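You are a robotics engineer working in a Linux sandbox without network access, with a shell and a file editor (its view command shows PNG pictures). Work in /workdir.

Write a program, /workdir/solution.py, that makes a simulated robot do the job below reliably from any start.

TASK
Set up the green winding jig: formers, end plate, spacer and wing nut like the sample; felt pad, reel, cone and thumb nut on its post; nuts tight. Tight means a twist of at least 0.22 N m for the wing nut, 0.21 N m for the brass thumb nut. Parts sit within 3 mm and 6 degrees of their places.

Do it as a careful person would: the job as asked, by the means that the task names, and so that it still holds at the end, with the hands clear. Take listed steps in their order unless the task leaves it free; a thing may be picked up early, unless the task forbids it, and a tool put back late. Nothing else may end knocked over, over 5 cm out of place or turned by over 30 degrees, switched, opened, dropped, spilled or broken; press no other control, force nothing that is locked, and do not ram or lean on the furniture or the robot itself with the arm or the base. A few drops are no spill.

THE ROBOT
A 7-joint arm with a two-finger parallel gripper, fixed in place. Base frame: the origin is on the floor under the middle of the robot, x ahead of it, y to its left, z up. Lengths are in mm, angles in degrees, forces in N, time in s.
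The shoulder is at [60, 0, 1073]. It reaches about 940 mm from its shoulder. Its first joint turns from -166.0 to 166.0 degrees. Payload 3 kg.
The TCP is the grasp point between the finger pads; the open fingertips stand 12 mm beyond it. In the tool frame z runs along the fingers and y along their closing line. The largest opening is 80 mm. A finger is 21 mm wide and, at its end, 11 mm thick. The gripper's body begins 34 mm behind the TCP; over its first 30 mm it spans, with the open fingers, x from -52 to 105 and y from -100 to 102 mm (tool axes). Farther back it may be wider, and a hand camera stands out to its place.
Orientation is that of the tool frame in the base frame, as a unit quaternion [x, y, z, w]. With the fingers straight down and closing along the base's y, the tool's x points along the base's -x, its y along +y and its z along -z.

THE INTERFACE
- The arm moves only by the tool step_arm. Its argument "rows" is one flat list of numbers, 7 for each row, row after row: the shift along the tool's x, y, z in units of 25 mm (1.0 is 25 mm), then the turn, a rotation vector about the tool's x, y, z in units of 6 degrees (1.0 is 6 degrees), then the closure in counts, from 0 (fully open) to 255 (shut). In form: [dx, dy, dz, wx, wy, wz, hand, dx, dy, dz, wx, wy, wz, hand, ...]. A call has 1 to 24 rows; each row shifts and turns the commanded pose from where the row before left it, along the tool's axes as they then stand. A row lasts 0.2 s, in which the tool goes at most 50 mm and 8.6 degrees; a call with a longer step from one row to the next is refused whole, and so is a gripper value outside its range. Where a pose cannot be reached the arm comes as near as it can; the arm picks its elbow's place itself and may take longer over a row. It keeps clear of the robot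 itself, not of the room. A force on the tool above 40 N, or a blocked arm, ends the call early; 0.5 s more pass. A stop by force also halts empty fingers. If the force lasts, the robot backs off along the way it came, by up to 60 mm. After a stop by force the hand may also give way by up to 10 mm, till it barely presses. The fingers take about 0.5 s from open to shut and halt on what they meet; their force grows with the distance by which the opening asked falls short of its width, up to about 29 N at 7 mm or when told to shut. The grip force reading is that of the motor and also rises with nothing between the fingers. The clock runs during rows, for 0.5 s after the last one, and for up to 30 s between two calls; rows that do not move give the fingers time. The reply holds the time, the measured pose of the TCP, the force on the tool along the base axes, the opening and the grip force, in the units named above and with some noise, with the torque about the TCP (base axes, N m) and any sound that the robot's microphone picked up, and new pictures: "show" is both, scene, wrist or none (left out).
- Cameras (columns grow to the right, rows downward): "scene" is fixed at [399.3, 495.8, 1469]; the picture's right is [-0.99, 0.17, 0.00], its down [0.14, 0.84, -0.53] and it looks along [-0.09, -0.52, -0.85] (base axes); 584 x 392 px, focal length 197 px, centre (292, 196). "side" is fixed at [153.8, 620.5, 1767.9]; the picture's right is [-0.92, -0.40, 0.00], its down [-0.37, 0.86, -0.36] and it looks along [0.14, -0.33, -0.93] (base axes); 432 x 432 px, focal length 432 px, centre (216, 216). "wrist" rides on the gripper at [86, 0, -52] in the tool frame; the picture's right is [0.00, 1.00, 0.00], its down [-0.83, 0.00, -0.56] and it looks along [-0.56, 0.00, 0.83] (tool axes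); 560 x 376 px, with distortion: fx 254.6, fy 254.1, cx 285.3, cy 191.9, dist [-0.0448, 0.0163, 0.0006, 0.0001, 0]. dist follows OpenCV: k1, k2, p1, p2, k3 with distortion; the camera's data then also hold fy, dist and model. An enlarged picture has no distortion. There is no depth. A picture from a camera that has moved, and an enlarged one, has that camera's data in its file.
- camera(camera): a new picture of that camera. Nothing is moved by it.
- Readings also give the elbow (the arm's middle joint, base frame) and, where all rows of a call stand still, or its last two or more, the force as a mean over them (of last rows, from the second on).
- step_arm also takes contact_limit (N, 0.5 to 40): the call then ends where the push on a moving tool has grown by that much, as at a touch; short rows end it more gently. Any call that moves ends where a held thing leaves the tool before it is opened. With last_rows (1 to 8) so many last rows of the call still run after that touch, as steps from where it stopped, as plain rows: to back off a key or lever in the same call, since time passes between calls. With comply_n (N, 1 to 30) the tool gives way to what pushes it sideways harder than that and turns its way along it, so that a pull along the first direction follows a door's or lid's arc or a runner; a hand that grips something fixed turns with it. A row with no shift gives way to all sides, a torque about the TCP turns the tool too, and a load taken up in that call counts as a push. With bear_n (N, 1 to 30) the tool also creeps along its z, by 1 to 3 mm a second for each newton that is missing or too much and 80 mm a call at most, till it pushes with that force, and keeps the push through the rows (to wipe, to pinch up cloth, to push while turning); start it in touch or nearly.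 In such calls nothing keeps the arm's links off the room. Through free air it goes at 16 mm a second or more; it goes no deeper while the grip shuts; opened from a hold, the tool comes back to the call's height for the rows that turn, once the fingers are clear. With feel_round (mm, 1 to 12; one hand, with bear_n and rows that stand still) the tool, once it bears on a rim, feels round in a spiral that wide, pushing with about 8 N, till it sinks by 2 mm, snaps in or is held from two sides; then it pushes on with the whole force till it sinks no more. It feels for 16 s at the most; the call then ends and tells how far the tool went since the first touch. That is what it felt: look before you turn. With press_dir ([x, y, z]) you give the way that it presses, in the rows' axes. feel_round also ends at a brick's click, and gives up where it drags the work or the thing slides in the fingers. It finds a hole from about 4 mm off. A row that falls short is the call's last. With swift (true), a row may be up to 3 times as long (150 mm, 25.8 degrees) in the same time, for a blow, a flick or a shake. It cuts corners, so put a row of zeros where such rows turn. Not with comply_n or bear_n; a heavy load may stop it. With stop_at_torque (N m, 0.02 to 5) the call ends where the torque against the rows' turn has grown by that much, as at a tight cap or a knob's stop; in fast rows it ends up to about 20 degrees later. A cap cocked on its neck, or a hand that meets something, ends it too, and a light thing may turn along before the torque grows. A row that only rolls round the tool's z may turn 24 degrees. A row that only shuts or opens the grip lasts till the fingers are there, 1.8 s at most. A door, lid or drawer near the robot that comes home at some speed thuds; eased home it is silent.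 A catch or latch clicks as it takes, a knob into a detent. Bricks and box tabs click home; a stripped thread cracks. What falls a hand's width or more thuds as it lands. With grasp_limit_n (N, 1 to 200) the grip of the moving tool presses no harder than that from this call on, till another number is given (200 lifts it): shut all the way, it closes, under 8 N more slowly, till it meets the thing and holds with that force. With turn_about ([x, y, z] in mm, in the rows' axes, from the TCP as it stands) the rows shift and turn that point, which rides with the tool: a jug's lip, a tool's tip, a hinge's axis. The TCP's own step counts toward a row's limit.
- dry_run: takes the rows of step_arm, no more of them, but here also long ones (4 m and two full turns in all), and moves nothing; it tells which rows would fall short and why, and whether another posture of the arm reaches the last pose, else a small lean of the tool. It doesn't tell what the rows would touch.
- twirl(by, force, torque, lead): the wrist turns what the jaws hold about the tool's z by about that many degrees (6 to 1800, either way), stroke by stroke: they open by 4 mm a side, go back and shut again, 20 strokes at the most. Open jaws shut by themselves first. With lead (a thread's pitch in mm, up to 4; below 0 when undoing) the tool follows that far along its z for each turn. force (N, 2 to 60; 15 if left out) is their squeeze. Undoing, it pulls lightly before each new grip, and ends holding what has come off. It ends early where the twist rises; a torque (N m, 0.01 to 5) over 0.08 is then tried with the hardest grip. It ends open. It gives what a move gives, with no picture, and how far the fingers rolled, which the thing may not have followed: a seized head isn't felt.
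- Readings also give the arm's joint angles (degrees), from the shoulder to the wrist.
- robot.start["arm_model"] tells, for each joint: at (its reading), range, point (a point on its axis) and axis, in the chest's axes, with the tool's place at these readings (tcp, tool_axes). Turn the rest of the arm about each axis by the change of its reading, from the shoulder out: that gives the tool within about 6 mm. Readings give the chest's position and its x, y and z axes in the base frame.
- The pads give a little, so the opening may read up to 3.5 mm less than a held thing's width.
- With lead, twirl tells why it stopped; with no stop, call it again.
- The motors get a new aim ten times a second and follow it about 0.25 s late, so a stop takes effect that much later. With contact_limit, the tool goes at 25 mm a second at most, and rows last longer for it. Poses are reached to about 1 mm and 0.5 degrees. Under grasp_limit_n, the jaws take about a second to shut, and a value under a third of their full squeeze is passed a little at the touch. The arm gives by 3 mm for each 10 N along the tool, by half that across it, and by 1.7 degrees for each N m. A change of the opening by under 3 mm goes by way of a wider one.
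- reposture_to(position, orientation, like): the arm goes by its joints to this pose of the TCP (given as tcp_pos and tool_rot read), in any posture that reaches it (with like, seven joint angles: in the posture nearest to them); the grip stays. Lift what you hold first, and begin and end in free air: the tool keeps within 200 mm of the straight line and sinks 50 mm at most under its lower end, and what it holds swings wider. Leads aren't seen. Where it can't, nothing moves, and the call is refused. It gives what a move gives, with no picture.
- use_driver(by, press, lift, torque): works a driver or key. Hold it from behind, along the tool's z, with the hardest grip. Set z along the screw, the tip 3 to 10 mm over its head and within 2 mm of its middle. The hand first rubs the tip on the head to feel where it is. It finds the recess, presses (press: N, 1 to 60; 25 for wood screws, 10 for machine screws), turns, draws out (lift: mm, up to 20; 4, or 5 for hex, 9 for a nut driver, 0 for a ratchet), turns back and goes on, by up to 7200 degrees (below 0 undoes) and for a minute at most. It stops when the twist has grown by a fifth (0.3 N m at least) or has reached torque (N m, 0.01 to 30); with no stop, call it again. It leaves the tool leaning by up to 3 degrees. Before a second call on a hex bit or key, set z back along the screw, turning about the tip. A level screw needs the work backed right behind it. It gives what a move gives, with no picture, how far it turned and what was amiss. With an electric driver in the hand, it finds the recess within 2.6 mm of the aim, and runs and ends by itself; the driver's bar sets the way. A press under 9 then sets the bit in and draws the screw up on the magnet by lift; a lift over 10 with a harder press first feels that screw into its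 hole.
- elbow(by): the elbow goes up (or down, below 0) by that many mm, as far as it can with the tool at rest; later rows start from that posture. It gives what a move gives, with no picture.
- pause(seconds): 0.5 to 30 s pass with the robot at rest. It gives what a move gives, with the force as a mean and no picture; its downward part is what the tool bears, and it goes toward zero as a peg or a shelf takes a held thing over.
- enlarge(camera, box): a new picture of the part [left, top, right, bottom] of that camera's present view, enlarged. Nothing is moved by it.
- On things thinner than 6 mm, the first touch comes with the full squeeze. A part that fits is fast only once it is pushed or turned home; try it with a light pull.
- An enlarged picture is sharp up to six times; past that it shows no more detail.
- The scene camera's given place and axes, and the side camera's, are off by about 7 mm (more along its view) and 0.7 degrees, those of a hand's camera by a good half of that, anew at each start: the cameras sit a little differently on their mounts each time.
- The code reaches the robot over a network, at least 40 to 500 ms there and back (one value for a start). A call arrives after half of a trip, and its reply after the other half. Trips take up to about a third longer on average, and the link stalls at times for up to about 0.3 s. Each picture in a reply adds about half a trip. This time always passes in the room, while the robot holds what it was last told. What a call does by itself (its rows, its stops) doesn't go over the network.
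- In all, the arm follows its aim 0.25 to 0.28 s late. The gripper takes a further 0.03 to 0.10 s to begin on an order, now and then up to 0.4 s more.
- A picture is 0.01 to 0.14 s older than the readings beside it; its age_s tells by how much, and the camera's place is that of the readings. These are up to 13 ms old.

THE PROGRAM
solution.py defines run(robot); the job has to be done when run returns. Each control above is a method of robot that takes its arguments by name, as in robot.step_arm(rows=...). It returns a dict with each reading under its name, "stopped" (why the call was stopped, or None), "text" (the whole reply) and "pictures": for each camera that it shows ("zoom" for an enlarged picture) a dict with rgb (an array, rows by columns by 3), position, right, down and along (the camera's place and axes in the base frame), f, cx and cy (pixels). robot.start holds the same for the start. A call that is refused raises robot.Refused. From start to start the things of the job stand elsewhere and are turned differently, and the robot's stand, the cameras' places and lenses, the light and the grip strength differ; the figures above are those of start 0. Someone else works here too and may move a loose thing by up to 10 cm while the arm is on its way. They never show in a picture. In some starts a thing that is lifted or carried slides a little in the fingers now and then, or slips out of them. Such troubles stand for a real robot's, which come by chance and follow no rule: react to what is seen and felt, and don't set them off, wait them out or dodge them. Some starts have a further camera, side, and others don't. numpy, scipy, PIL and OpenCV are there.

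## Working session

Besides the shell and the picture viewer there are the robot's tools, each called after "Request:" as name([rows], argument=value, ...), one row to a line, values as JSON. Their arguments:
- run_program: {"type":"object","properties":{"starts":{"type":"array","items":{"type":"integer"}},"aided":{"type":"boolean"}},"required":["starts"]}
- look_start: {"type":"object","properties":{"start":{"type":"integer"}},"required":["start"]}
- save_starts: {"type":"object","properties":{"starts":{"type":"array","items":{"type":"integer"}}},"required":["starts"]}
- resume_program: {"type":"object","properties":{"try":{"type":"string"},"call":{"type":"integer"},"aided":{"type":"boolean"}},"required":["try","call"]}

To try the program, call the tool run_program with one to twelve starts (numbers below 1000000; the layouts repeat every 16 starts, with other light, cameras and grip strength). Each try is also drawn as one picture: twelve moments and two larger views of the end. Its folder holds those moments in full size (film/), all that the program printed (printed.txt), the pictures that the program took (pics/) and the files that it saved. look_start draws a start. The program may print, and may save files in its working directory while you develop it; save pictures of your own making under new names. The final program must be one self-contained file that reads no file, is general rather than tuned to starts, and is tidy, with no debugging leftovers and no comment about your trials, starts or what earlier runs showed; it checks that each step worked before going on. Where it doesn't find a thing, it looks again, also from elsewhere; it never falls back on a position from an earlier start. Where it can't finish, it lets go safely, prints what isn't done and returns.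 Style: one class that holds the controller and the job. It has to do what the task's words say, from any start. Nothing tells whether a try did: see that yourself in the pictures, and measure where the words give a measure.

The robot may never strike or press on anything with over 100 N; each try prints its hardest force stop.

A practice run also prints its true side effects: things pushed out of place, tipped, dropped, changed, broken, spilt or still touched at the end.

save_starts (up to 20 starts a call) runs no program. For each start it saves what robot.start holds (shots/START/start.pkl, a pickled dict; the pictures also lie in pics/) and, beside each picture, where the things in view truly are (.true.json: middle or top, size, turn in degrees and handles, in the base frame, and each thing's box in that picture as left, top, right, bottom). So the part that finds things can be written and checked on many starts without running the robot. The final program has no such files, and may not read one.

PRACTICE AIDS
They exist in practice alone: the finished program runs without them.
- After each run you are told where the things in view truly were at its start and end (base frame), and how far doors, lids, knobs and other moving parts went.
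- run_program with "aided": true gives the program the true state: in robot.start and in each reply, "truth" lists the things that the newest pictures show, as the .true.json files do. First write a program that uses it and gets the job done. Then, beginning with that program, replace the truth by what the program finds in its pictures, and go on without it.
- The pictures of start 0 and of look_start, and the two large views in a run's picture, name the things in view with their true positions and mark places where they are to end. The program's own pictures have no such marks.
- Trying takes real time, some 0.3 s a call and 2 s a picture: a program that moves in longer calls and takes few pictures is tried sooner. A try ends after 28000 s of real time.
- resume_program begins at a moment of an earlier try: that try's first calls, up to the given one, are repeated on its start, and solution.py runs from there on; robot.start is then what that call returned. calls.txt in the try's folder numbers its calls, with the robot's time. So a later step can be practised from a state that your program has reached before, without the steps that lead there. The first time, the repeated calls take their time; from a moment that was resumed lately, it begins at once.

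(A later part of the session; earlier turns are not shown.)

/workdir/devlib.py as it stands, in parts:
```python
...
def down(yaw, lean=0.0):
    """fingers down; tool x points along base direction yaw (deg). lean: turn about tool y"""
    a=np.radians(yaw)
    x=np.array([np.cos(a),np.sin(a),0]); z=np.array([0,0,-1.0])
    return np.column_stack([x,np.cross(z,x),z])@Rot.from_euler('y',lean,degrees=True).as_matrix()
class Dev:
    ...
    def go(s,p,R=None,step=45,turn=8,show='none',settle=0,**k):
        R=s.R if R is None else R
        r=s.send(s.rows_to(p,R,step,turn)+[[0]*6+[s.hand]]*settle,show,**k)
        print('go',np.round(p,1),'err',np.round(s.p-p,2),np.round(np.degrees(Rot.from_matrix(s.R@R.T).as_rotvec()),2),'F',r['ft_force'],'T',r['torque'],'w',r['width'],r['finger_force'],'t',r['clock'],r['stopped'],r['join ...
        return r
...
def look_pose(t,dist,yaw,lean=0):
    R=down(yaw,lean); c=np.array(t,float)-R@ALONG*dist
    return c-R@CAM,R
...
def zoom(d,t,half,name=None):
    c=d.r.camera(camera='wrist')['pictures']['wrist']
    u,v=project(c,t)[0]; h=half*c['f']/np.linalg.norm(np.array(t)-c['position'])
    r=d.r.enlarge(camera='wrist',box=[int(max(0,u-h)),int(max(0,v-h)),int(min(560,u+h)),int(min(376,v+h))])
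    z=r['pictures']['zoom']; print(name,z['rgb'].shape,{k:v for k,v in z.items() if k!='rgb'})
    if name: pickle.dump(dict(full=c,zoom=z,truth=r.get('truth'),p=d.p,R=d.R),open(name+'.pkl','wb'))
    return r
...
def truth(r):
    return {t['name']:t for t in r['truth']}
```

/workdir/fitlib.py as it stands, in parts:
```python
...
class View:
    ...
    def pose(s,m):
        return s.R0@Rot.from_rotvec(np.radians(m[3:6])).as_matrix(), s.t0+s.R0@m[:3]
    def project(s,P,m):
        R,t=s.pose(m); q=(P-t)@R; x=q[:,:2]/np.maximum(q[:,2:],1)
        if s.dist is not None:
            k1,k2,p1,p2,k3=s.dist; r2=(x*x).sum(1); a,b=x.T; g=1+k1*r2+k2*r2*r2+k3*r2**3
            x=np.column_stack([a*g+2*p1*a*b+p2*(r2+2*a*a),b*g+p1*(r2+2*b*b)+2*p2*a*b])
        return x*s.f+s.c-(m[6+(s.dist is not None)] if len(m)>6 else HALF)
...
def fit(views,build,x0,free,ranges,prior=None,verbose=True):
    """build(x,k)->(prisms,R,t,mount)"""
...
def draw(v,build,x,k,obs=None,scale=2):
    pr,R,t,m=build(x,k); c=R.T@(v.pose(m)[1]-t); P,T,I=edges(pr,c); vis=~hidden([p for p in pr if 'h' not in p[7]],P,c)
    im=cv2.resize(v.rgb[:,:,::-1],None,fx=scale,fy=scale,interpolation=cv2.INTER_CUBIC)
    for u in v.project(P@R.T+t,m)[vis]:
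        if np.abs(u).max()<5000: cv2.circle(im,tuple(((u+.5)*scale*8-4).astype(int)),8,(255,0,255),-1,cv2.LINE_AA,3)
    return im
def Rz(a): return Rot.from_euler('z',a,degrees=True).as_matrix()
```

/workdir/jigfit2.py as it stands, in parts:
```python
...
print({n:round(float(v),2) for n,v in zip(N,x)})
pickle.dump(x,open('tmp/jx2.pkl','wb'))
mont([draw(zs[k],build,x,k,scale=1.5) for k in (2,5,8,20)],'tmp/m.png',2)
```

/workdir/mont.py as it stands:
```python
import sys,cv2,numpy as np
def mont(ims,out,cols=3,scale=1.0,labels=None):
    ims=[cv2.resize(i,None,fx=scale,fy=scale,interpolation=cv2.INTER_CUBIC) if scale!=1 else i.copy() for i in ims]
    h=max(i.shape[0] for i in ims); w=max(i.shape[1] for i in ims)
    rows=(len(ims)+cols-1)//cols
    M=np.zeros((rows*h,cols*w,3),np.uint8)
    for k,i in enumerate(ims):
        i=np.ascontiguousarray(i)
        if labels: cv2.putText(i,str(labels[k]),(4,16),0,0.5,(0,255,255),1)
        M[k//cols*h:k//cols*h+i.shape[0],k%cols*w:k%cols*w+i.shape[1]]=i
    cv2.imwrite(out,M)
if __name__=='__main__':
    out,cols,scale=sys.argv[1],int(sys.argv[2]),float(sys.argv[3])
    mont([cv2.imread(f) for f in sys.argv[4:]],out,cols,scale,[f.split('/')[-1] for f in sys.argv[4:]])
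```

```bash
cd /workdir; R=$(ls -d runs/*_start13 | tail -1); cat $R/log.txt | cut -c1-330 | grep -v -E "^(chest|elbow|tool_rot|finger_f|width)"
```

```text
[261. 423. 990.] err [ 0.1 -0.7  0.1] [-0.06 -0.15  0.13] fk [-0.   0.5  0.1] [-0.1, 0.4, -0.9] 1.9 [62.6, -7.3, 2.0, 140.0, 0.1, 47.2, 19.4] None
[261. 423. 990.] err [ 0.2 -0.7 -0.2] [-0.15  0.06  0.03] fk [-0.6  0.2 -0.5] [-0.1, -0.5, -0.4] 2.8 [62.6, -7.2, 2.0, 140.0, 0.3, 47.3, 19.3] None
[261. 423. 990.] err [ 0.2 -0.6 -0.2] [-0.15  0.06  0.03] fk [-0.6  0.1 -0.5] [-0.5, 0.2, 0.1] 4.2 [62.6, -7.2, 2.0, 140.0, 0.3, 47.3, 19.3] None
[261. 423. 990.] err [ 0.2 -0.6 -0.2] [-0.15  0.06  0.03] fk [-0.6  0.1 -0.5] [-0.4, 0.3, -0.7] 5.0 [62.6, -7.2, 2.0, 140.0, 0.3, 47.3, 19.3] None
[260.8 423.6 990.2] err [ 0.7  0.  -0.3] [-0.15  0.06  0.03] fk [-0.6 -0.4 -0.9] [-0.5, 0.0, 0.1] 5.8 [62.6, -7.0, 2.0, 139.8, 0.3, 47.4, 19.3] None
[260.3 423.  990.3] err [-0.3 -0.3  0.3] [-0.11 -0.04  0.03] fk [0.7 0.1 0.7] [1.1, 0.0, 0.8] 6.6 [62.6, -7.4, 2.0, 139.9, 0.3, 47.5, 19.4] None
[261.3 423.3 989.7] err [ 0.4  0.  -0.1] [-0.15  0.06  0.03] fk [-0.8 -0.1 -0.6] [0.1, 0.1, 0.1] 7.4 [62.6, -7.0, 2.0, 139.8, 0.3, 47.4, 19.3] None
[260.6 423.  990.1] err [ 1.   0.3 -0.5] [-0.11 -0.04  0.03] fk [-0.5  0.4  0.3] [-0.9, -0.3, -0.8] 8.3 [62.6, -7.1, 2.0, 139.8, 0.3, 47.3, 19.3] None
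[260.8 423.  990.1] err [ 0.8  0.3 -0.5] [-0.11 -0.04  0.03] fk [-0.5  0.4  0.3] [-0.8, 0.3, 0.4] 9.1 [62.6, -7.1, 2.0, 139.8, 0.3, 47.3, 19.3] None
[261.  423.  990.1] err [ 0.6  0.3 -0.5] [-0.15  0.06  0.03] fk [-0.5  0.4  0.3] [0.2, 0.4, -0.7] 9.9 [62.6, -7.1, 2.0, 139.8, 0.3, 47.3, 19.3] None
[261.2 423.  990.1] err [ 0.4  0.3 -0.5] [-0.15  0.06  0.03] fk [-0.5  0.4  0.3] [0.4, -0.5, 0.5] 10.7 [62.6, -7.1, 2.0, 139.8, 0.3, 47.3, 19.3] None
[261.4 423.  990.1] err [ 0.2  0.3 -0.5] [-0.15  0.06  0.03] fk [-0.5  0.4  0.3] [0.1, 0.4, -0.1] 11.5 [62.6, -7.1, 2.0, 139.8, 0.3, 47.3, 19.3] None
[261.6 423.  990.1] err [ 0.   0.3 -0.5] [-0.11 -0.04  0.03] fk [-0.5  0.4  0.3] [-0.2, 0.5, 1.0] 12.3 [62.6, -7.1, 2.0, 139.8, 0.3, 47.3, 19.3] None
[261.4 423.  990.1] err [ 0.2  0.3 -0.5] [-0.15  0.06  0.03] fk [-0.5  0.4  0.3] [0.1, 0.6, -0.1] 13.2 [62.6, -7.1, 2.0, 139.8, 0.3, 47.3, 19.3] None
[261.2 423.  990.1] err [ 0.4  0.3 -0.5] [-0.15  0.06  0.03] fk [-0.5  0.4  0.3] [-0.6, -0.1, 1.0] 14.0 [62.6, -7.1, 2.0, 139.8, 0.3, 47.3, 19.3] None
[261.  423.  990.1] err [-0.6  0.7 -0.6] [-0.11 -0.04  0.03] fk [-0.   0.3  0.4] [-0.7, -0.8, -0.7] 14.8 [62.6, -7.1, 2.1, 139.8, 0.3, 47.3, 19.4] None
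[260.8 423.  990.1] err [-0.4  0.6 -0.5] [-0.11 -0.04  0.03] fk [-0.   0.4  0.3] [-0.4, 0.3, 0.8] 15.6 [62.6, -7.1, 2.1, 139.8, 0.3, 47.3, 19.4] None
[260.6 423.  990.1] err [-0.2  0.6 -0.5] [-0.15  0.06  0.03] fk [-0.   0.4  0.3] [-0.6, 0.3, 0.5] 16.4 [62.6, -7.1, 2.1, 139.8, 0.3, 47.3, 19.4] None
[260.6 423.  985.1] err [0.  0.9 0.5] [-0.11 -0.04  0.03] fk [-0.2  0.2  0.5] [-0.6, 0.2, -0.6] 17.2 [62.6, -6.7, 2.1, 140.0, 0.3, 46.7, 19.4] None
[260.6 423.  980.1] err [0.2 0.5 0.3] [-0.15  0.06  0.03] fk [-0.3  0.4 -0.2] [-0.1, 0.1, 0.0] 18.1 [62.5, -6.1, 2.2, 140.3, 0.2, 45.9, 19.4] None
[260.6 423.  975.1] err [0.  0.8 0.4] [-0.11 -0.04  0.03] fk [-0.2 -0.  -0.4] [0.2, -0.5, -0.1] 18.9 [62.5, -5.6, 2.2, 140.6, 0.2, 45.1, 19.4] None
[260.6 423.  970.1] err [0.1 0.7 0.6] [-0.15  0.06  0.03] fk [-0.2  0.2 -0. ] [-0.3, -1.5, 0.2] 19.7 [62.4, -5.1, 2.3, 140.8, 0.2, 44.4, 19.4] None
[260.6 423.  970.1] err [-0.4  0.4  0.5] [-0.16  0.    0.08] fk [0.  0.1 0.2] [0.3, 0.0, 0.8] 21.5 [63.5, -5.2, 1.2, 140.9, 0.1, 44.4, -25.5] None
[260.6 423.  970.1] err [-0.2  0.4  0.1] [-0.11  0.04  0.33] fk [ 0.7 -0.1 -0.1] [0.5, 0.3, 0.2] 23.3 [64.5, -5.1, 0.1, 140.9, -0.1, 44.3, -70.6] None
[260.6 423.  970.1] err [-0.2  0.4  0.2] [-0.11 -0.11  0.23] fk [-0.1 -0.   0.1] [-0.6, 0.1, 0.4] 25.1 [65.7, -5.2, -1.0, 141.0, -0.3, 44.2, -115.3] None
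[260.6 423.  970.1] err [-0.6  0.5 -0.2] [-0.06 -0.15  0.18] fk [ 0.2 -0.1  0. ] [-0.7, 0.8, -0.1] 27.0 [66.8, -5.2, -2.1, 141.1, -0.4, 44.0, -160.1] None
[600. 200. 900.] err [-176.   116.3   36.1] [  0.1    0.14 -80.26] fk [-0.5  0.1  0.2] [0.9, 0.0, 0.1] 31.4 [137.6, -90.5, -80.3, 132.8, -83.6, 97.2, -209.1] None
[600. 200. 900.] err [-175.9  116.2   36.3] [-1.200e-01 -2.000e-02 -8.026e+01] fk [-0.4  0.   0.1] [-0.7, -0.1, 0.2] 32.2 [137.7, -90.3, -80.3, 132.7, -83.5, 97.3, -208.9] None
[750.   0. 900.] err [-448.6  187.5   36.6] [  0.1    0.14 -80.26] fk [0.4 0.2 0.2] [-0.6, 0.8, 0.0] 33.8 [106.6, -92.5, -75.1, 163.6, -76.4, 96.5, -209.1] None
30 71.2 0.1 34.8
60 61.0 0.0 35.6
100 49.0 0.1 36.6
150 33.0 0.0 37.9
200 17.0 0.0 38.9
230 8.0 0.1 39.9
255 0.0 17.7 40.9
200 16.7 0.1 41.9
100 48.9 0.1 42.9
0 80.0 0.0 43.9
clock: 43.9
tcp_pos: [301.5, 187.6, 936.6]
ft_force: [-0.8, -0.4, -0.2]
mean force: [0.09, 0.14, -0.17]
torque: [0.0, 0.01, 0.02]
joint angles: [106.6, -92.5, -75.1, 163.6, -76.4, 96.5, -209.1]
joints allow a turn about the tool's z of: [360.0, 0.0]
dict_keys(['stopped', 'text', 'clock', 'tcp_pos', 'tool_rot', 'ft_force', 'mean force', 'torque', 'width', 'finger_force', 'joint angles', 'elbow', "joints allow a turn about the tool's z of", 'chest position', 'chest axes', 'pictures'])
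{'stopped': None, 'text': "would fall short: row 1 (row 1: the arm would meet the robot's body; short by 200.0 mm and 0.0 degrees; another posture of the arm reaches the last pose)", 'would fall short': "row 1 (row 1: the arm would meet the robot's body; short by 200.0 mm and 0.0 degrees; another posture of the arm reaches the l
clock: 50.2
tcp_pos: [260.7, 423.2, 999.5]
ft_force: [-0.1, 0.0, -0.2]
torque: [0.01, 0.01, 0.02]
joint angles: [62.5, -8.0, 2.1, 139.2, 0.3, 49.1, 19.1]
[ 261.  423. 1000.] err [-0.3  0.1 -0.4] [-0.15  0.06  0.28] fk [ 0.  -0.3  0.2] [0.0, -0.6, -0.2] 51.0 [62.5, -8.1, 2.1, 139.2, 0.3, 49.1, 19.1] None
[ 261.  423. 1000.] err [-0.2  0.1 -0.4] [-0.15  0.06 -0.08] fk [-0.1 -0.3  0.2] [0.2, -0.1, 0.5] 52.2 [62.5, -8.1, 2.1, 139.2, 0.3, 49.1, 19.5] None
[ 261.  423. 1000.] err [-0.2  0.1 -0.4] [-0.15  0.06 -0.08] fk [-0.1 -0.3  0.2] [0.0, -0.6, 0.3] 53.0 [62.5, -8.1, 2.1, 139.2, 0.3, 49.1, 19.5] None
[ 266.74  426.29 1000.  ] err [-0.24 -0.29 -0.2 ] [-0.11  0.04  0.44] fk [-0.3 -0.   0.3] [-0.2, -0.8, 0.5] 56.0 [66.0, -7.3, -1.8, 138.3, -0.4, 49.1, -71.0] None
[266.74 426.29 928.  ] err [ 0.56  0.71 -0.7 ] [-0.04 -0.11  0.23] fk [ 0.1 -0.1 -0. ] [1.8, 0.1, 0.5] 57.0 [65.3, 0.8, -1.2, 141.5, -0.1, 37.8, -70.9] None
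touch [-34.84  34.61 161.4 ] clock: 60.9
tcp_pos: [266.9, 425.9, 921.4]
ft_force: [0.0, -0.6, 0.8]
torque: [0.0, 0.01, -0.01]
joint angles: [65.2, 1.4, -1.1, 141.9, -0.1, 36.8, -71.0]
joints allow a turn about the tool's z of: [190.0, -130.0]
stopped in row 16: the force on the tool changed by as much as was asked; the commanded pose now lies on the row's line, as far along as the tool got
[266.9, 426.0, 921.4] [-0.3, -0.3, -0.2]
[ 266.9  425.9 1000. ] err [-0.7 -0.3  0.3] [ 0.06 -0.15  0.  ] fk [-0.4 -0.  -0.1] [0.3, -0.1, -0.4] 63.5 [64.5, -7.4, -0.3, 138.4, -0.1, 49.1, -70.9] None
[ 351.59  341.44 1000.  ] err [-1.09 -0.14 -0.2 ] [ 0.04  0.11 -0.18] fk [-0.3 -0.1  0.2] [-0.4, -0.1, 0.0] 64.8 [57.4, -11.7, -7.8, 143.0, -1.9, 48.6, -83.7] None
[351.59 341.44 871.4 ] err [ 0.01 -0.54 -1.3 ] [-0.11  0.04 -0.28] fk [0.1 0.6 0.1] [0.0, -1.0, -0.1] 66.0 [56.6, 5.3, -6.9, 147.3, 1.2, 27.5, -86.1] None
touch [ 49.26 -50.09 106.9 ] clock: 68.8
tcp_pos: [351.0, 341.2, 866.9]
ft_force: [-0.1, -0.6, 0.9]
torque: [-0.03, 0.0, 0.01]
joint angles: [56.6, 5.7, -6.8, 147.4, 1.4, 26.9, -86.1]
joints allow a turn about the tool's z of: [210.0, -120.0]
stopped in row 11: the force on the tool changed by as much as was asked; the commanded pose now lies on the row's line, as far along as the tool got
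[351.0, 341.1, 866.9] [0.6, -0.5, 0.0]
[ 351.   341.2 1000. ] err [ 0.9 -0.5  1. ] [ 0.11 -0.04  0.  ] fk [-0.4 -0.1 -0. ] [-0.2, -0.1, -1.3] 71.6 [55.3, -11.7, -5.8, 142.9, -1.7, 48.7, -84.1] None
[ 457.3   320.58 1000.  ] err [1.1  0.22 0.3 ] [-0.11  0.04 -0.28] fk [-0.1  0.4  0.7] [-0.2, 0.1, 0.0] 73.0 [50.1, -1.2, -11.2, 131.0, -0.3, 50.2, -95.6] None
[457.3  320.58 777.  ] err [-1.1   0.22  1.  ] [0.15 0.06 0.08] fk [-0.4 -0.1 -0.1] [-0.4, -0.2, 1.0] 74.6 [47.8, 26.8, -7.4, 133.7, 10.6, 20.0, -103.9] None
touch [155.36 -70.09  11.9 ] clock: 78.1
tcp_pos: [457.1, 321.2, 771.9]
ft_force: [0.1, 0.2, 0.4]
torque: [0.0, -0.03, -0.01]
joint angles: [47.4, 27.9, -7.0, 133.2, 10.7, 19.3, -104.1]
joints allow a turn about the tool's z of: [260.0, -160.0]
stopped in row 14: the force on the tool changed by as much as was asked; the commanded pose now lies on the row's line, as far along as the tool got
[457.2, 321.2, 771.9] [-0.8, -1.0, -0.3]
[ 457.1  321.2 1000. ] err [-0.6  0.9 -1.6] [-0.   -0.    0.15] fk [-0.  -0.6 -0.2] [-0.7, -0.2, 0.0] 81.5 [48.6, -1.2, -9.6, 131.5, 0.0, 49.6, -96.1] None
```

```bash
cd /workdir; cat > solution.py <<'EOF'
import sys,io,contextlib; sys.path.insert(0,'/workdir')
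from devlib import *
def run(robot):
  with contextlib.redirect_stdout(open('log.txt','w')):
    d=Dev(robot); T=truth(robot.start)
    for name,tt in T.items():
        if name in('cone holder',): continue
        t=np.array(tt['centre']); az=np.degrees(np.arctan2(t[1],t[0]-60))
        V=[(0,20,240),(0,-10,290),(75,0,260),(150,0,260),(75,0,260)]
        if name.startswith('sample'): V=[(0,-25,300),(60,-25,300),(120,-20,300),(60,0,300)]
        for k,(dyaw,lean,dist) in enumerate(V):
            p,R=look_pose(t,dist,az+180+dyaw,lean)
            d.go(p,R,settle=1)
            if k<4: zoom(d,t,max(tt['size'])*.55+8,name.replace(' ','_')+str(k))
EOF
```

```text
(no output)
```

Request:
run_program(starts=[13], aided=true)

```text
start 13: the program ran to its end; ended at 168 s after 155 calls; force stops 0; side effects: none; picture: runs/008_start13/film.png
truly, at the start (base frame, mm): largest former middle [599.0, 107.0, 767.0], turned -51.0 degrees; large former middle [429.0, 237.0, 767.0], turned 104.0 degrees; small former middle [665.0, 29.0, 767.0], turned -58.0 degrees; smallest former middle [566.0, 217.0, 767.0], turned -50.0 degrees; end plate middle [448.0, 420.0, 765.0], turned 9.0 degrees; aluminium spacer middle [315.0, 256.0, 768.0], turned 38.0 degrees; red felt pad middle [652.0, 199.0, 764.0], turned -45.0 degrees; copper reel middle [556.0, 334.0, 782.0], turned -138.0 degrees; black cone middle [350.0, 527.0, 768.0], turned 57.0 degrees; wing nut middle [522.0, 148.0, 768.0], turned 157.0 degrees; brass thumb nut middle [91.0, 525.0, 767.0], turned 105.0 degrees; cone holder middle [191.0, 502.0, 768.0], turned 45.0 degrees; sample former set middle [159.0, 605.0, 823.0], turned -45.0 degrees
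truly, at the end (base frame, mm): largest former middle [599.0, 107.0, 767.0], turned -51.0 degrees; large former middle [429.0, 237.0, 767.0], turned 104.0 degrees; small former middle [665.0, 29.0, 767.0], turned -58.0 degrees; smallest former middle [566.0, 217.0, 767.0], turned -50.0 degrees; end plate middle [448.0, 420.0, 765.0], turned 9.0 degrees; aluminium spacer middle [315.0, 256.0, 768.0], turned 38.0 degrees; red felt pad middle [652.0, 199.0, 764.0], turned -45.0 degrees; copper reel middle [556.0, 334.0, 782.0], turned -138.0 degrees; black cone middle [350.0, 527.0, 768.0], turned 57.0 degrees; wing nut middle [522.0, 148.0, 768.0], turned 157.0 degrees; brass thumb nut middle [91.0, 525.0, 767.0], turned 105.0 degrees; cone holder middle [191.0, 502.0, 768.0], turned 45.0 degrees; sample former set middle [159.0, 605.0, 823.0], turned -45.0 degrees; parts tray middle [424.0, 636.0, 772.0], turned 135.0 degrees; plastic tub middle [608.0, 523.0, 803.0], turned 135.0 degrees; slot insulating paper middle [574.0, 769.0, 760.0]
```

```bash
cd /workdir; R=$(ls -d runs/*_start13 | tail -1); echo $R; python3 - <<EOF
import pickle,glob
from mont import mont
fs=[f'$R/{n}{k}.pkl' for n in ('largest_former','smallest_former','end_plate','copper_reel','red_felt_pad','sample_former_set') for k in (0,1,2)]
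mont([pickle.load(open(f,'rb'))['zoom']['rgb'][:,:,::-1] for f in fs],'tmp/m.png',3,0.8)
EOF
```

```text
runs/008_start13
```

View /workdir/tmp/m.png

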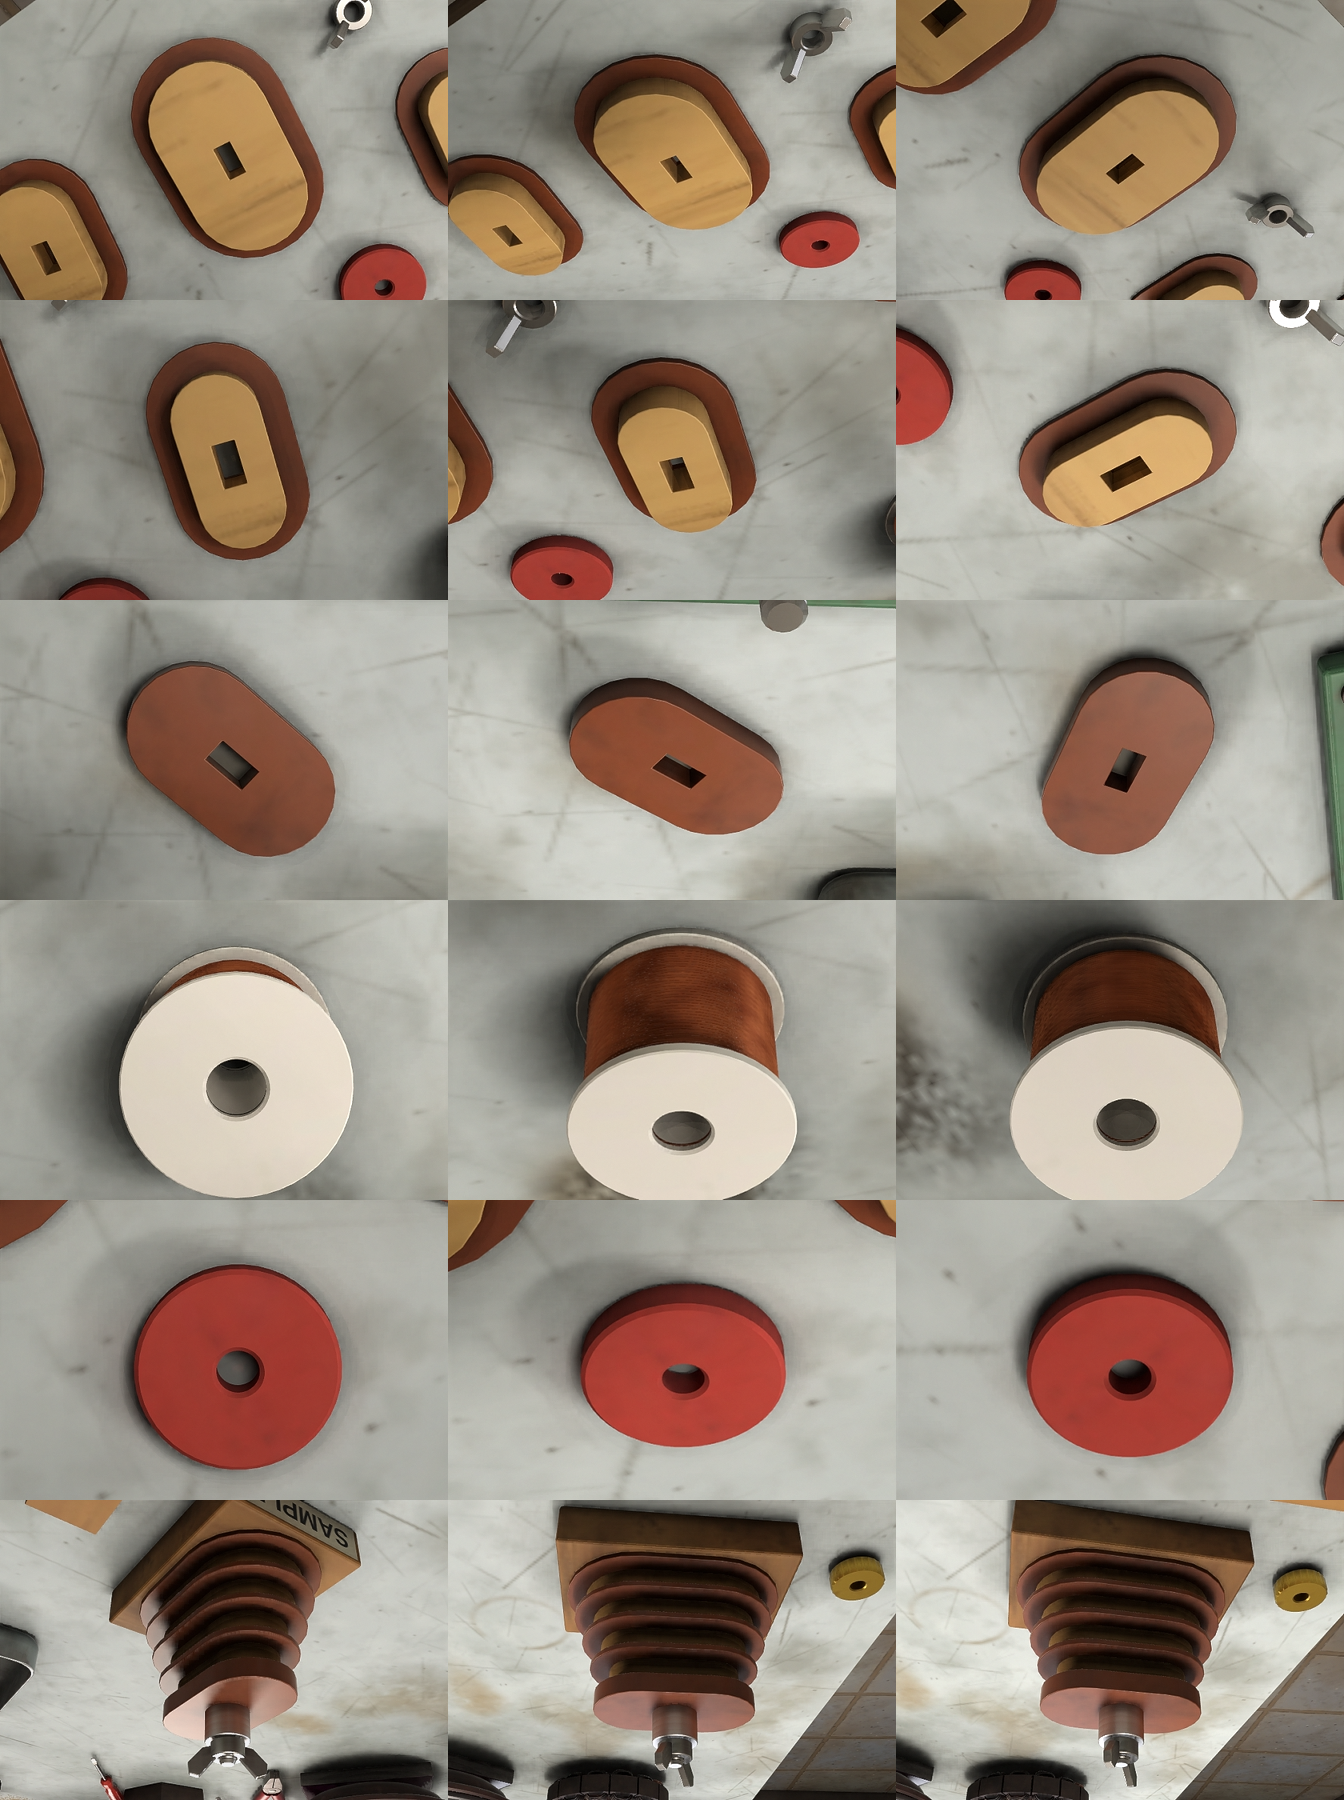

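```bash
cd /workdir; cat > partfit.py <<'EOF'
from fitlib import *
from mont import mont
D='runs/008_start13/'
m=pickle.load(open('tmp/jx2.pkl','rb'))[4:12]
def C(r,z0,z1,fl,n=36,x=0): return (x,0,r,r,r,z0,z1,fl,n)
def S(a,b,z0,z1,fl): return (0,0,a,b,b,z0,z1,fl,60)
M={}
for n,w,l in (('largest former',76,116),('large former',68,106),('small former',60,96),('smallest former',52,86)):
    M[n]=(dict(a=l/2,b=w/2,ca=l/2-8,cb=w/2-8,fh=2,h=15,ha=8.5,hb=4.5),lambda p:[S(p.a,p.b,0,p.fh,'t'),S(p.ca,p.cb,p.fh,p.h,'t'),(0,0,p.ha,p.hb,0,0,p.h,'th',36)])
M['end plate']=(dict(a=40,b=23,h=10,ha=8.5,hb=4.5),lambda p:[S(p.a,p.b,0,p.h,'tb'),(0,0,p.ha,p.hb,0,0,p.h,'th',36)])
M['aluminium spacer']=(dict(r=11,h=16,hr=4.5),lambda p:[C(p.r,0,p.h,'tbs'),C(p.hr,0,p.h,'th')])
M['red felt pad']=(dict(r=22,h=7.5,hr=4.5,hh=7.5),lambda p:[C(p.r,0,p.h,'tb'),C(p.hr,0,p.hh,'th')])
M['copper reel']=(dict(r=27,h=44,f=2.5,wr=23.5,hr=7),lambda p:[C(p.r,0,p.f,'t'),C(p.wr,p.f,p.h-p.f,'sb'),C(p.r,p.h-p.f,p.h,'tb'),C(p.hr,0,p.h,'th')])
M['black cone']=(dict(r=14,h=16,z=6,hr=4.5),lambda p:[C(p.r,p.z,p.h,'tbs'),C(p.hr,0,p.h,'th')])
M['brass thumb nut']=(dict(r=15,tr=14,h=14,z=5,hr=4.2),lambda p:[C(p.r,p.z,p.h-1,'bs'),C(p.tr,p.z,p.h,'t'),C(p.hr,0,p.h,'th')])
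M['wing nut']=(dict(r=8,h=8,hr=4.2),lambda p:[C(p.r,0,p.h,'tb'),C(p.hr,0,p.h,'th')])
ims=[]
for name,(d0,fn) in M.items():
    S_=[pickle.load(open(D+name.replace(' ','_')+'%d.pkl'%k,'rb')) for k in range(4)]
    t=[t for t in S_[0]['truth'] if t['name']==name][0]
    vs=[View(s['zoom']) for s in S_]
    def build(x,k): return fn(type('P',(),dict(zip(d0,x[3:])))),Rz(x[2]),np.array([x[0],x[1],760]),m
    x=[*t['centre'][:2],t['yaw']+90]+list(d0.values())
    fr=[0,1]+([2] if 'a' in d0 else [])+list(range(3,len(x)))
    x,obs=fit(vs,build,x,fr,[2,1.5,1,.6,.6],verbose=False)
    print(name,x[:3].round(2),t['centre'],t['yaw']+90,{n:round(float(v),2) for n,v in zip(d0,x[3:])})
    ims+=[draw(vs[k],build,x,k,scale=1) for k in (1,2)]
mont(ims[:2]+ims[10:],'tmp/m.png',4,.8)
EOF
export OMP_NUM_THREADS=1 OPENBLAS_NUM_THREADS=1; time python3 partfit.py
```

```text
largest former [599.02 107.03  38.99] [599.0, 107.0, 767.0] 39.0 {'a': 57.93, 'b': 38.25, 'ca': 48.45, 'cb': 29.19, 'fh': 2.07, 'h': 15.29, 'ha': 8.34, 'hb': 3.13}
large former [428.69 237.42 193.74] [429.0, 237.0, 767.0] 194.0 {'a': 53.11, 'b': 34.21, 'ca': 43.66, 'cb': 26.46, 'fh': 1.71, 'h': 15.05, 'ha': 8.33, 'hb': 4.33}
small former [664.65  29.26  32.74] [665.0, 29.0, 767.0] 32.0 {'a': 48.08, 'b': 29.85, 'ca': 39.87, 'cb': 22.04, 'fh': 2.24, 'h': 15.13, 'ha': 8.35, 'hb': 4.78}
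smallest former [565.55 217.2   39.87] [566.0, 217.0, 767.0] 40.0 {'a': 43.01, 'b': 26.15, 'ca': 34.41, 'cb': 17.66, 'fh': 1.97, 'h': 15.16, 'ha': 8.36, 'hb': 4.58}
end plate [447.33 420.5   99.42] [448.0, 420.0, 765.0] 99.0 {'a': 39.62, 'b': 22.77, 'h': 10.18, 'ha': 8.38, 'hb': 4.32}
aluminium spacer [314.76 256.49 128.  ] [315.0, 256.0, 768.0] 128.0 {'r': 10.87, 'h': 15.42, 'hr': 4.4}
red felt pad [651.55 199.89  45.  ] [652.0, 199.0, 764.0] 45.0 {'r': 21.93, 'h': 7.44, 'hr': 4.55, 'hh': 7.45}
copper reel [555.48 335.22 -48.  ] [556.0, 334.0, 782.0] -48.0 {'r': 26.88, 'h': 43.73, 'f': 2.54, 'wr': 23.67, 'hr': 6.94}
black cone [349.23 527.71 147.  ] [350.0, 527.0, 768.0] 147.0 {'r': 13.97, 'h': 16.38, 'z': 6.41, 'hr': 4.94}
brass thumb nut [ 90.12 525.44 195.  ] [91.0, 525.0, 767.0] 195.0 {'r': 14.83, 'tr': 14.0, 'h': 14.7, 'z': 5.71, 'hr': 4.94}
wing nut [521.46 148.88 247.  ] [522.0, 148.0, 768.0] 247.0 {'r': 7.89, 'h': 8.5, 'hr': 4.67}
real	0m15.797s
user	0m14.270s
sys	0m0.444s
```

View /workdir/tmp/m.png

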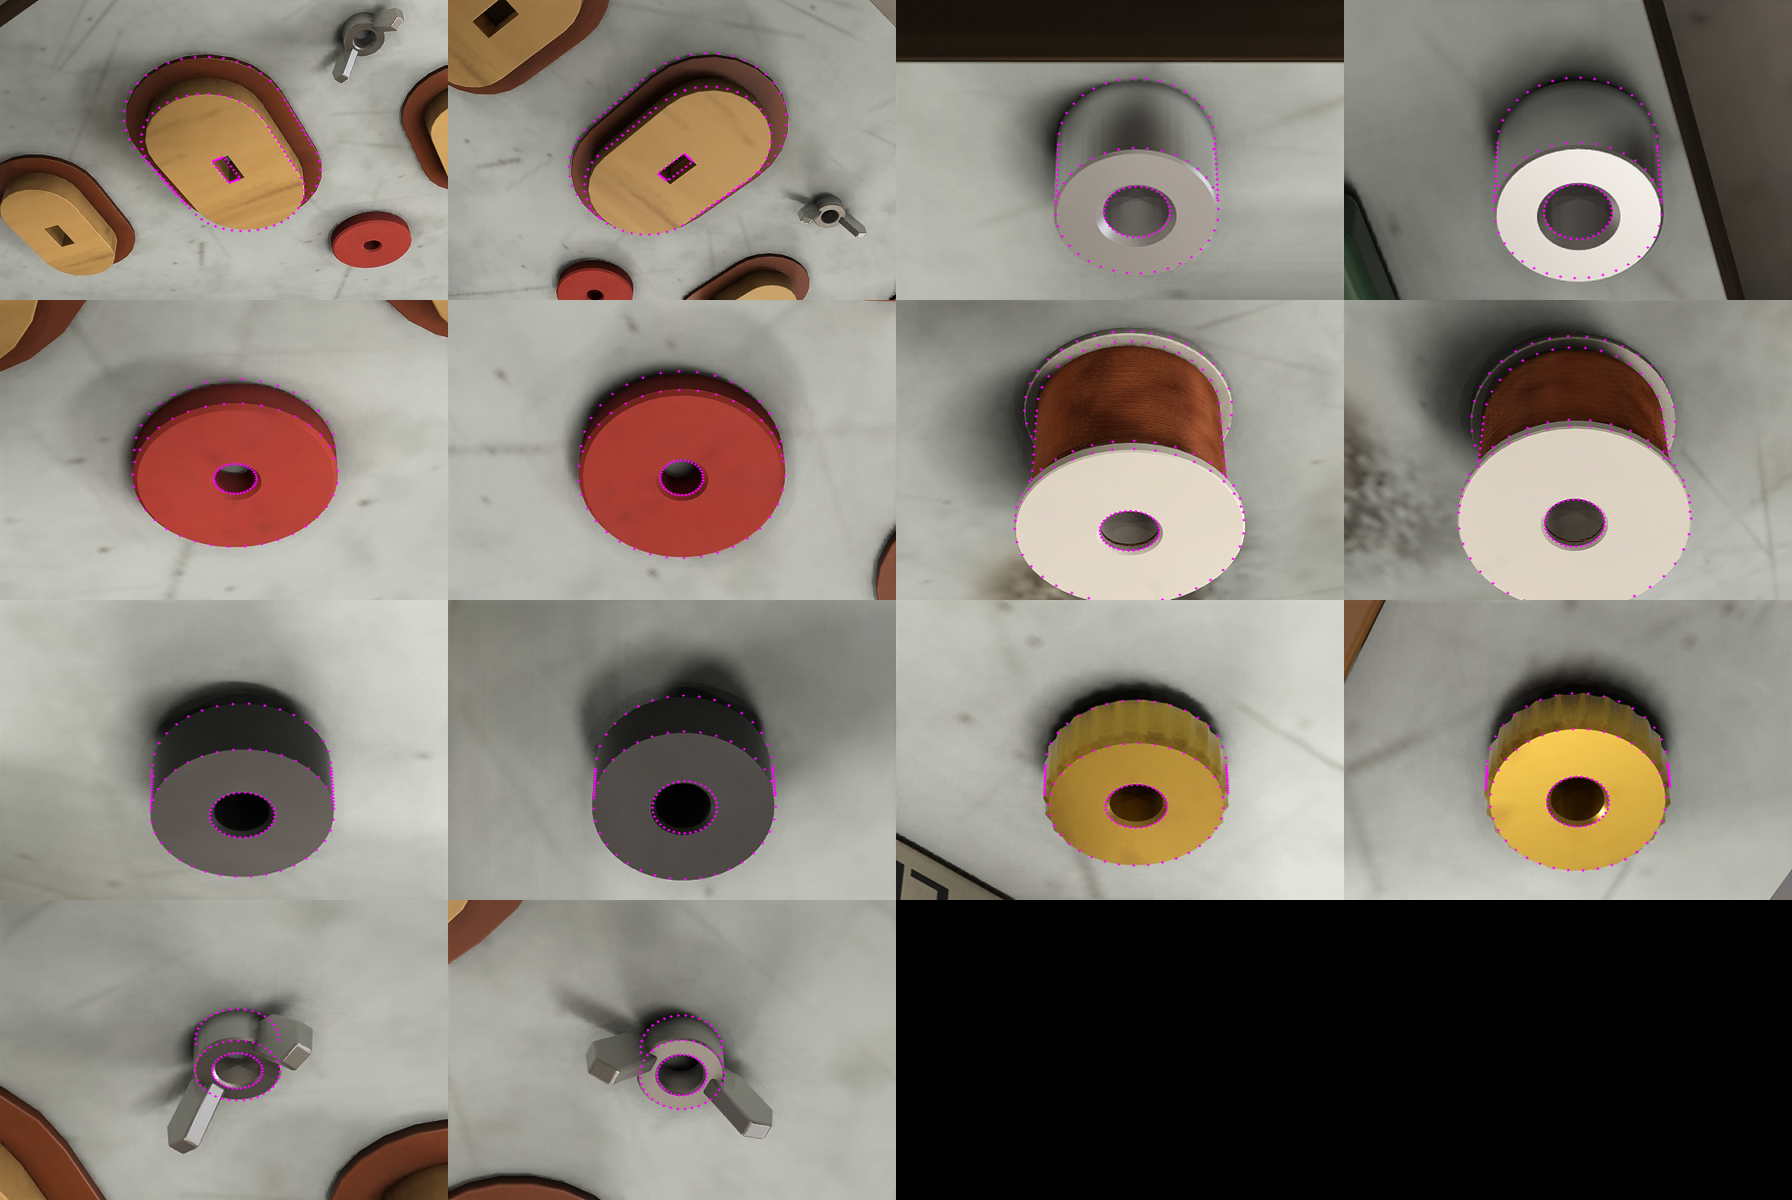

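```bash
cd /workdir; export OMP_NUM_THREADS=1 OPENBLAS_NUM_THREADS=1; sed -i 's#ca=l/2-8,cb=w/2-8#ca=l/2-10,cb=w/2-10#' partfit.py; python3 partfit.py | head -4; python3 - <<'EOF'
from fitlib import *
from mont import mont
m=pickle.load(open('tmp/jx2.pkl','rb'))[4:12]
ims=[]
for k in range(4):
    v=View(pickle.load(open('runs/008_start13/wing_nut%d.pkl'%k,'rb'))['zoom'])
    R=Rz(157); t=np.array([521.46,148.88,760]); c=R.T@(v.pose(m)[1]-t); print(c)
    g=np.mgrid[0:22:.1,-22:22:.1]; y=np.sign(c[1])*1.7
    L=np.column_stack([g[1].ravel(),np.full(g[0].size,y),22-g[0].ravel()])@R.T+t
    uv=v.project(L,m).reshape(220,440,2).astype(np.float32)
    im=cv2.remap(v.rgb[:,:,::-1].copy(),uv[...,0],uv[...,1],cv2.INTER_CUBIC); im=cv2.resize(im,None,fx=2,fy=2)
    for x in range(-20,21,5): cv2.line(im,(440+x*20,0),(440+x*20,440),(0,255,255),1)
    for z in range(0,21,5): cv2.line(im,(0,440-z*20),(880,440-z*20),(0,255,255),1)
    ims.append(im)
mont(ims,'tmp/m.png',2,.8)
EOF
```

```text
largest former [598.63 107.51  38.89] [599.0, 107.0, 767.0] 39.0 {'a': 57.84, 'b': 38.6, 'ca': 47.74, 'cb': 28.63, 'fh': 1.25, 'h': 15.32, 'ha': 8.33, 'hb': 4.83}
large former [428.69 237.4  193.65] [429.0, 237.0, 767.0] 194.0 {'a': 53.11, 'b': 34.2, 'ca': 42.76, 'cb': 23.92, 'fh': 1.77, 'h': 15.05, 'ha': 8.33, 'hb': 4.33}
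small former [664.47  29.55  32.71] [665.0, 29.0, 767.0] 32.0 {'a': 48.09, 'b': 30.19, 'ca': 37.78, 'cb': 19.93, 'fh': 2.21, 'h': 15.43, 'ha': 8.34, 'hb': 4.59}
smallest former [565.6  217.16  39.96] [566.0, 217.0, 767.0] 40.0 {'a': 43.04, 'b': 25.82, 'ca': 32.88, 'cb': 16.16, 'fh': 2.05, 'h': 15.09, 'ha': 8.37, 'hb': 4.34}
[ 46.36325259  42.49688443 241.13326777]
[153.62930408 135.91759782 213.0283538 ]
[-68.0736064  133.21645039 221.32916645]
[-146.24782137  -29.69853091  220.04467997]
```

View /workdir/tmp/m.png

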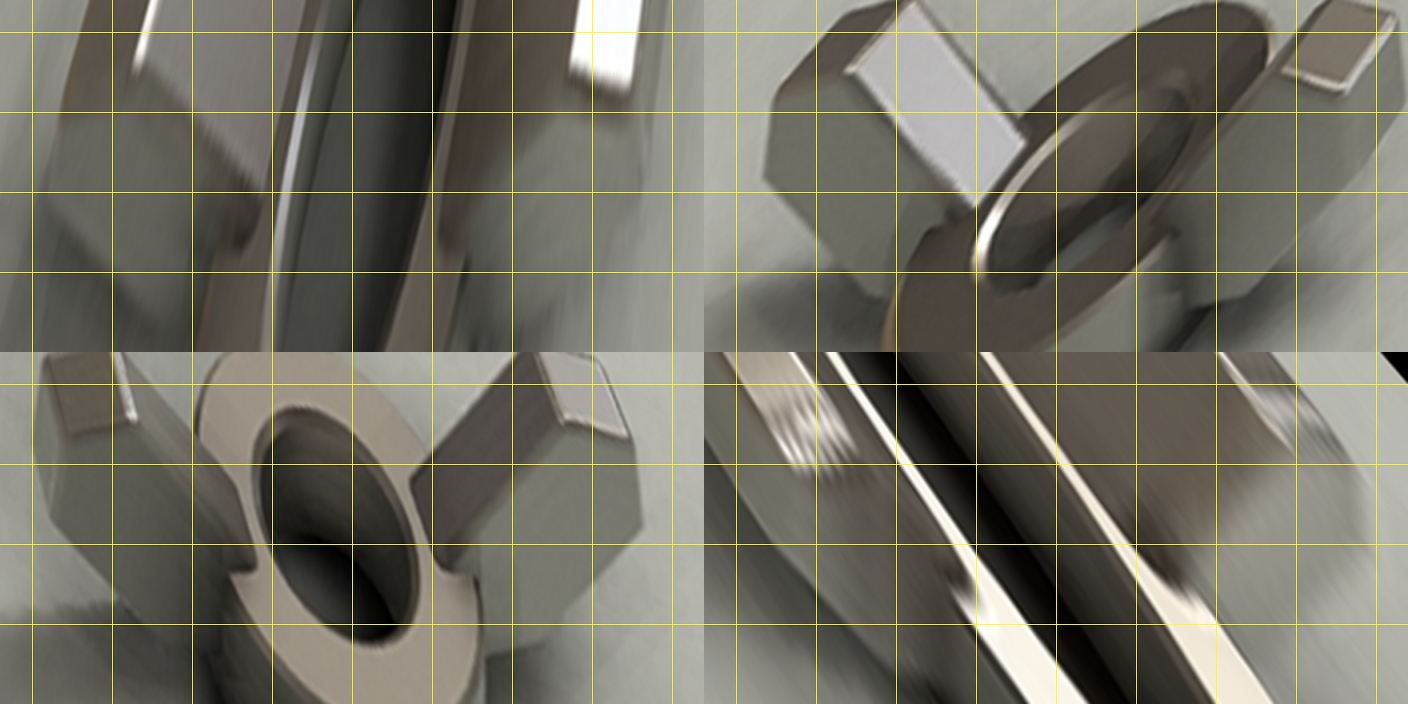

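```bash
cd /workdir; cat > arm.py <<'EOF'
from devlib import *
class Arm:
    def __init__(s,robot):
        s.r=robot; s.log=open('log.txt','w'); s.take(robot.start); s.ap,s.aR=s.p.copy(),s.R.copy()
        s.hand=255 if robot.start['finger_force']>3 else int(round((80-robot.start['width'])/80*255)); s.hand=max(0,s.hand)
    def P(s,*a): print(*a,file=s.log,flush=True)
    def take(s,r):
        s.last=r; s.p=np.array(r['tcp_pos'],float); s.R=Rot.from_quat(r['tool_rot']).as_matrix(); return r
    def sync(s): s.ap,s.aR=s.p.copy(),s.R.copy()
    def rep(s,tag):
        r=s.last; s.P(tag,'p',s.p.tolist(),'yaw %.1f'%np.degrees(np.arctan2(s.R[1,0],s.R[0,0])),'F',r['ft_force'],'T',r['torque'],'w',r['width'],r['finger_force'],'t',r['clock'],'j7',r['joint angles'][6],r['stopped'] or '',r.get('sound',''))
    def path(s,poses,still=0,**k):
        rows=[];p0,R0=s.ap,s.aR
        for p,R in poses:
            rows.append([*(R0.T@(p-p0)/25),*(np.degrees(Rot.from_matrix(R0.T@R).as_rotvec())/6),s.hand]); p0,R0=p,R
        rows+=[[0]*6+[s.hand]]*still
        for i in range(0,len(rows),24):
            r=s.take(s.r.step_arm(rows=[float(v) for q in rows[i:i+24] for v in q],show='none',**k))
            if r['stopped']:
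                d=p0-s.ap; L=np.linalg.norm(d)
                if "row's line" in r['stopped'] and L>0: s.ap=s.ap+d*((s.p-s.ap)@d)/L**2
                else: s.sync()
                return r
        s.ap,s.aR=p0,R0
        if 'bear_n' in k or 'comply_n' in k: s.sync()
        return r
    def go(s,p,R=None,step=40,turn=8,rv=None,**k):
        p=np.array(p,float); R=s.aR if R is None else R
        if rv is None: rv=Rot.from_matrix(R@s.aR.T).as_rotvec()
        n=max(1,int(np.ceil(max(np.linalg.norm(p-s.ap)/step,np.degrees(np.linalg.norm(rv))/turn))))
        return s.path([(s.ap+(p-s.ap)*i/n,Rot.from_rotvec(rv*i/n).as_matrix()@s.aR) for i in range(1,n+1)],**k)
    def yawto(s,p,yaw,period=360,**k):
        cur=np.degrees(np.arctan2(s.aR[1,0],s.aR[0,0])); j7=s.last['joint angles'][6]
        daz=np.degrees(np.arctan2(p[1],p[0]-60)-np.arctan2(s.p[1],s.p[0]-60))
        c=[yaw-cur+period*i for i in range(-6,7)]; dy=min(c,key=lambda d:abs(j7+daz-d+45))
        s.go(p,rv=np.array([0,0,np.radians(dy)]),**k); s.go(p,down(cur+dy)); return cur+dy
    def grip(s,w,**k):
        s.hand=int(np.clip(round((80-w)/80*255),0,255)); return s.path([],still=1,**k)
    def shot(s,name,t,half):
        c=s.r.camera(camera='wrist')['pictures']['wrist']
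        u,v=project(c,t)[0]; h=half*c['f']/np.linalg.norm(np.array(t)-c['position'])
        z=s.r.enlarge(camera='wrist',box=[int(max(0,u-h)),int(max(0,v-h*.67)),int(min(560,u+h)),int(min(376,v+h*.67))])['pictures']['zoom']
        pickle.dump(dict(full=c,zoom=z,p=s.p,R=s.R),open(name+'.pkl','wb'))
    def descend(s,xy,z,lim=4,step=3):
        """stepwise with lateral correction"""
        while s.p[2]>z+.5:
            e=np.append(np.array(xy)-s.p[:2],0)
            r=s.go(s.ap+e*.7+[0,0,-min(step,s.p[2]-z)],step=1,contact_limit=lim); s.rep('   d %s'%np.round(s.p[:2]-xy,2))
            if r['stopped']: return False
        return True
PARTS={'largest former':(598.63,107.51,38.9,56,15),'large former':(428.69,237.4,193.65,48,15),'small former':(664.47,29.55,32.7,40,15),'smallest former':(565.6,217.16,40,32,15),'end plate':(447.33,420.5,99.4,46,10),'spacer':(314.76,256.49,225,22,16),'wing':(521.46,148.88,157,16,8.5),'felt':(651.55,199.89,200,44,8),'reel':(555.48,335.22,220,54,44),'cone':(349.23,527.71,225,28,16),'thumb':(90.12,525.44,225,30,14)}
J=Rot.from_euler('z',135,degrees=True).as_matrix(); SP=(np.array([301.74,391.29,0])+J@[49.44,0.05,0])[:2]; PO=(np.array([301.74,391.29,0])+J@[-70.47,0.03,0])[:2]
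def pick(a,n,tcp):
    x,y,yaw,w,h=PARTS[n]
    a.go([*a.ap[:2],960]); a.yawto([x,y,960],yaw,180); a.grip(min(80,w+14))
    a.go([x,y,760+tcp+25]); a.descend([x,y],760+tcp,step=13); a.grip(0); a.rep('grip '+n); dz=a.p[2]-760
    a.shot(n+'_table',a.p-[0,0,tcp-h],max(w*.9,25))
    a.go(a.ap+[0,0,20],step=10); a.go([x,y,960]); a.rep('lift'); return dz
EOF
cat > solution.py <<'EOF'
import sys; sys.path.insert(0,'/workdir')
from arm import *
def run(robot):
    a=Arm(robot); seat=52
    for n,tcp in (('largest former',15.5),('large former',15.5),('small former',15.5),('smallest former',15.5),('end plate',13.5),('spacer',17)):
        dz=pick(a,n,tcp); h=PARTS[n][4]
        a.yawto([*SP,960],225,180); a.go([*SP,910+dz+12]); a.shot(n+'_hand',a.p-[0,0,dz-h],max(PARTS[n][3]*.9,25))
        end=max(760+seat+dz,910-31)
        ok=a.descend(SP,end)
        for t in range(3):
            if ok or a.p[2]<end+1.5: break
            r=a.path([],still=4,bear_n=8,feel_round=3); a.rep('feel'); a.P(r['text'].split('\n')[-1])
            ok=a.descend(a.p[:2],end)
        r=a.grip(PARTS[n][3]+12); a.rep('release'); a.P(r['text'].split('\n')[-2:])
        a.go([*a.ap[:2],960]); a.shot(n+'_done',[*SP,760+seat+20],80); seat+=h
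EOF
```

```text
(no output)
```

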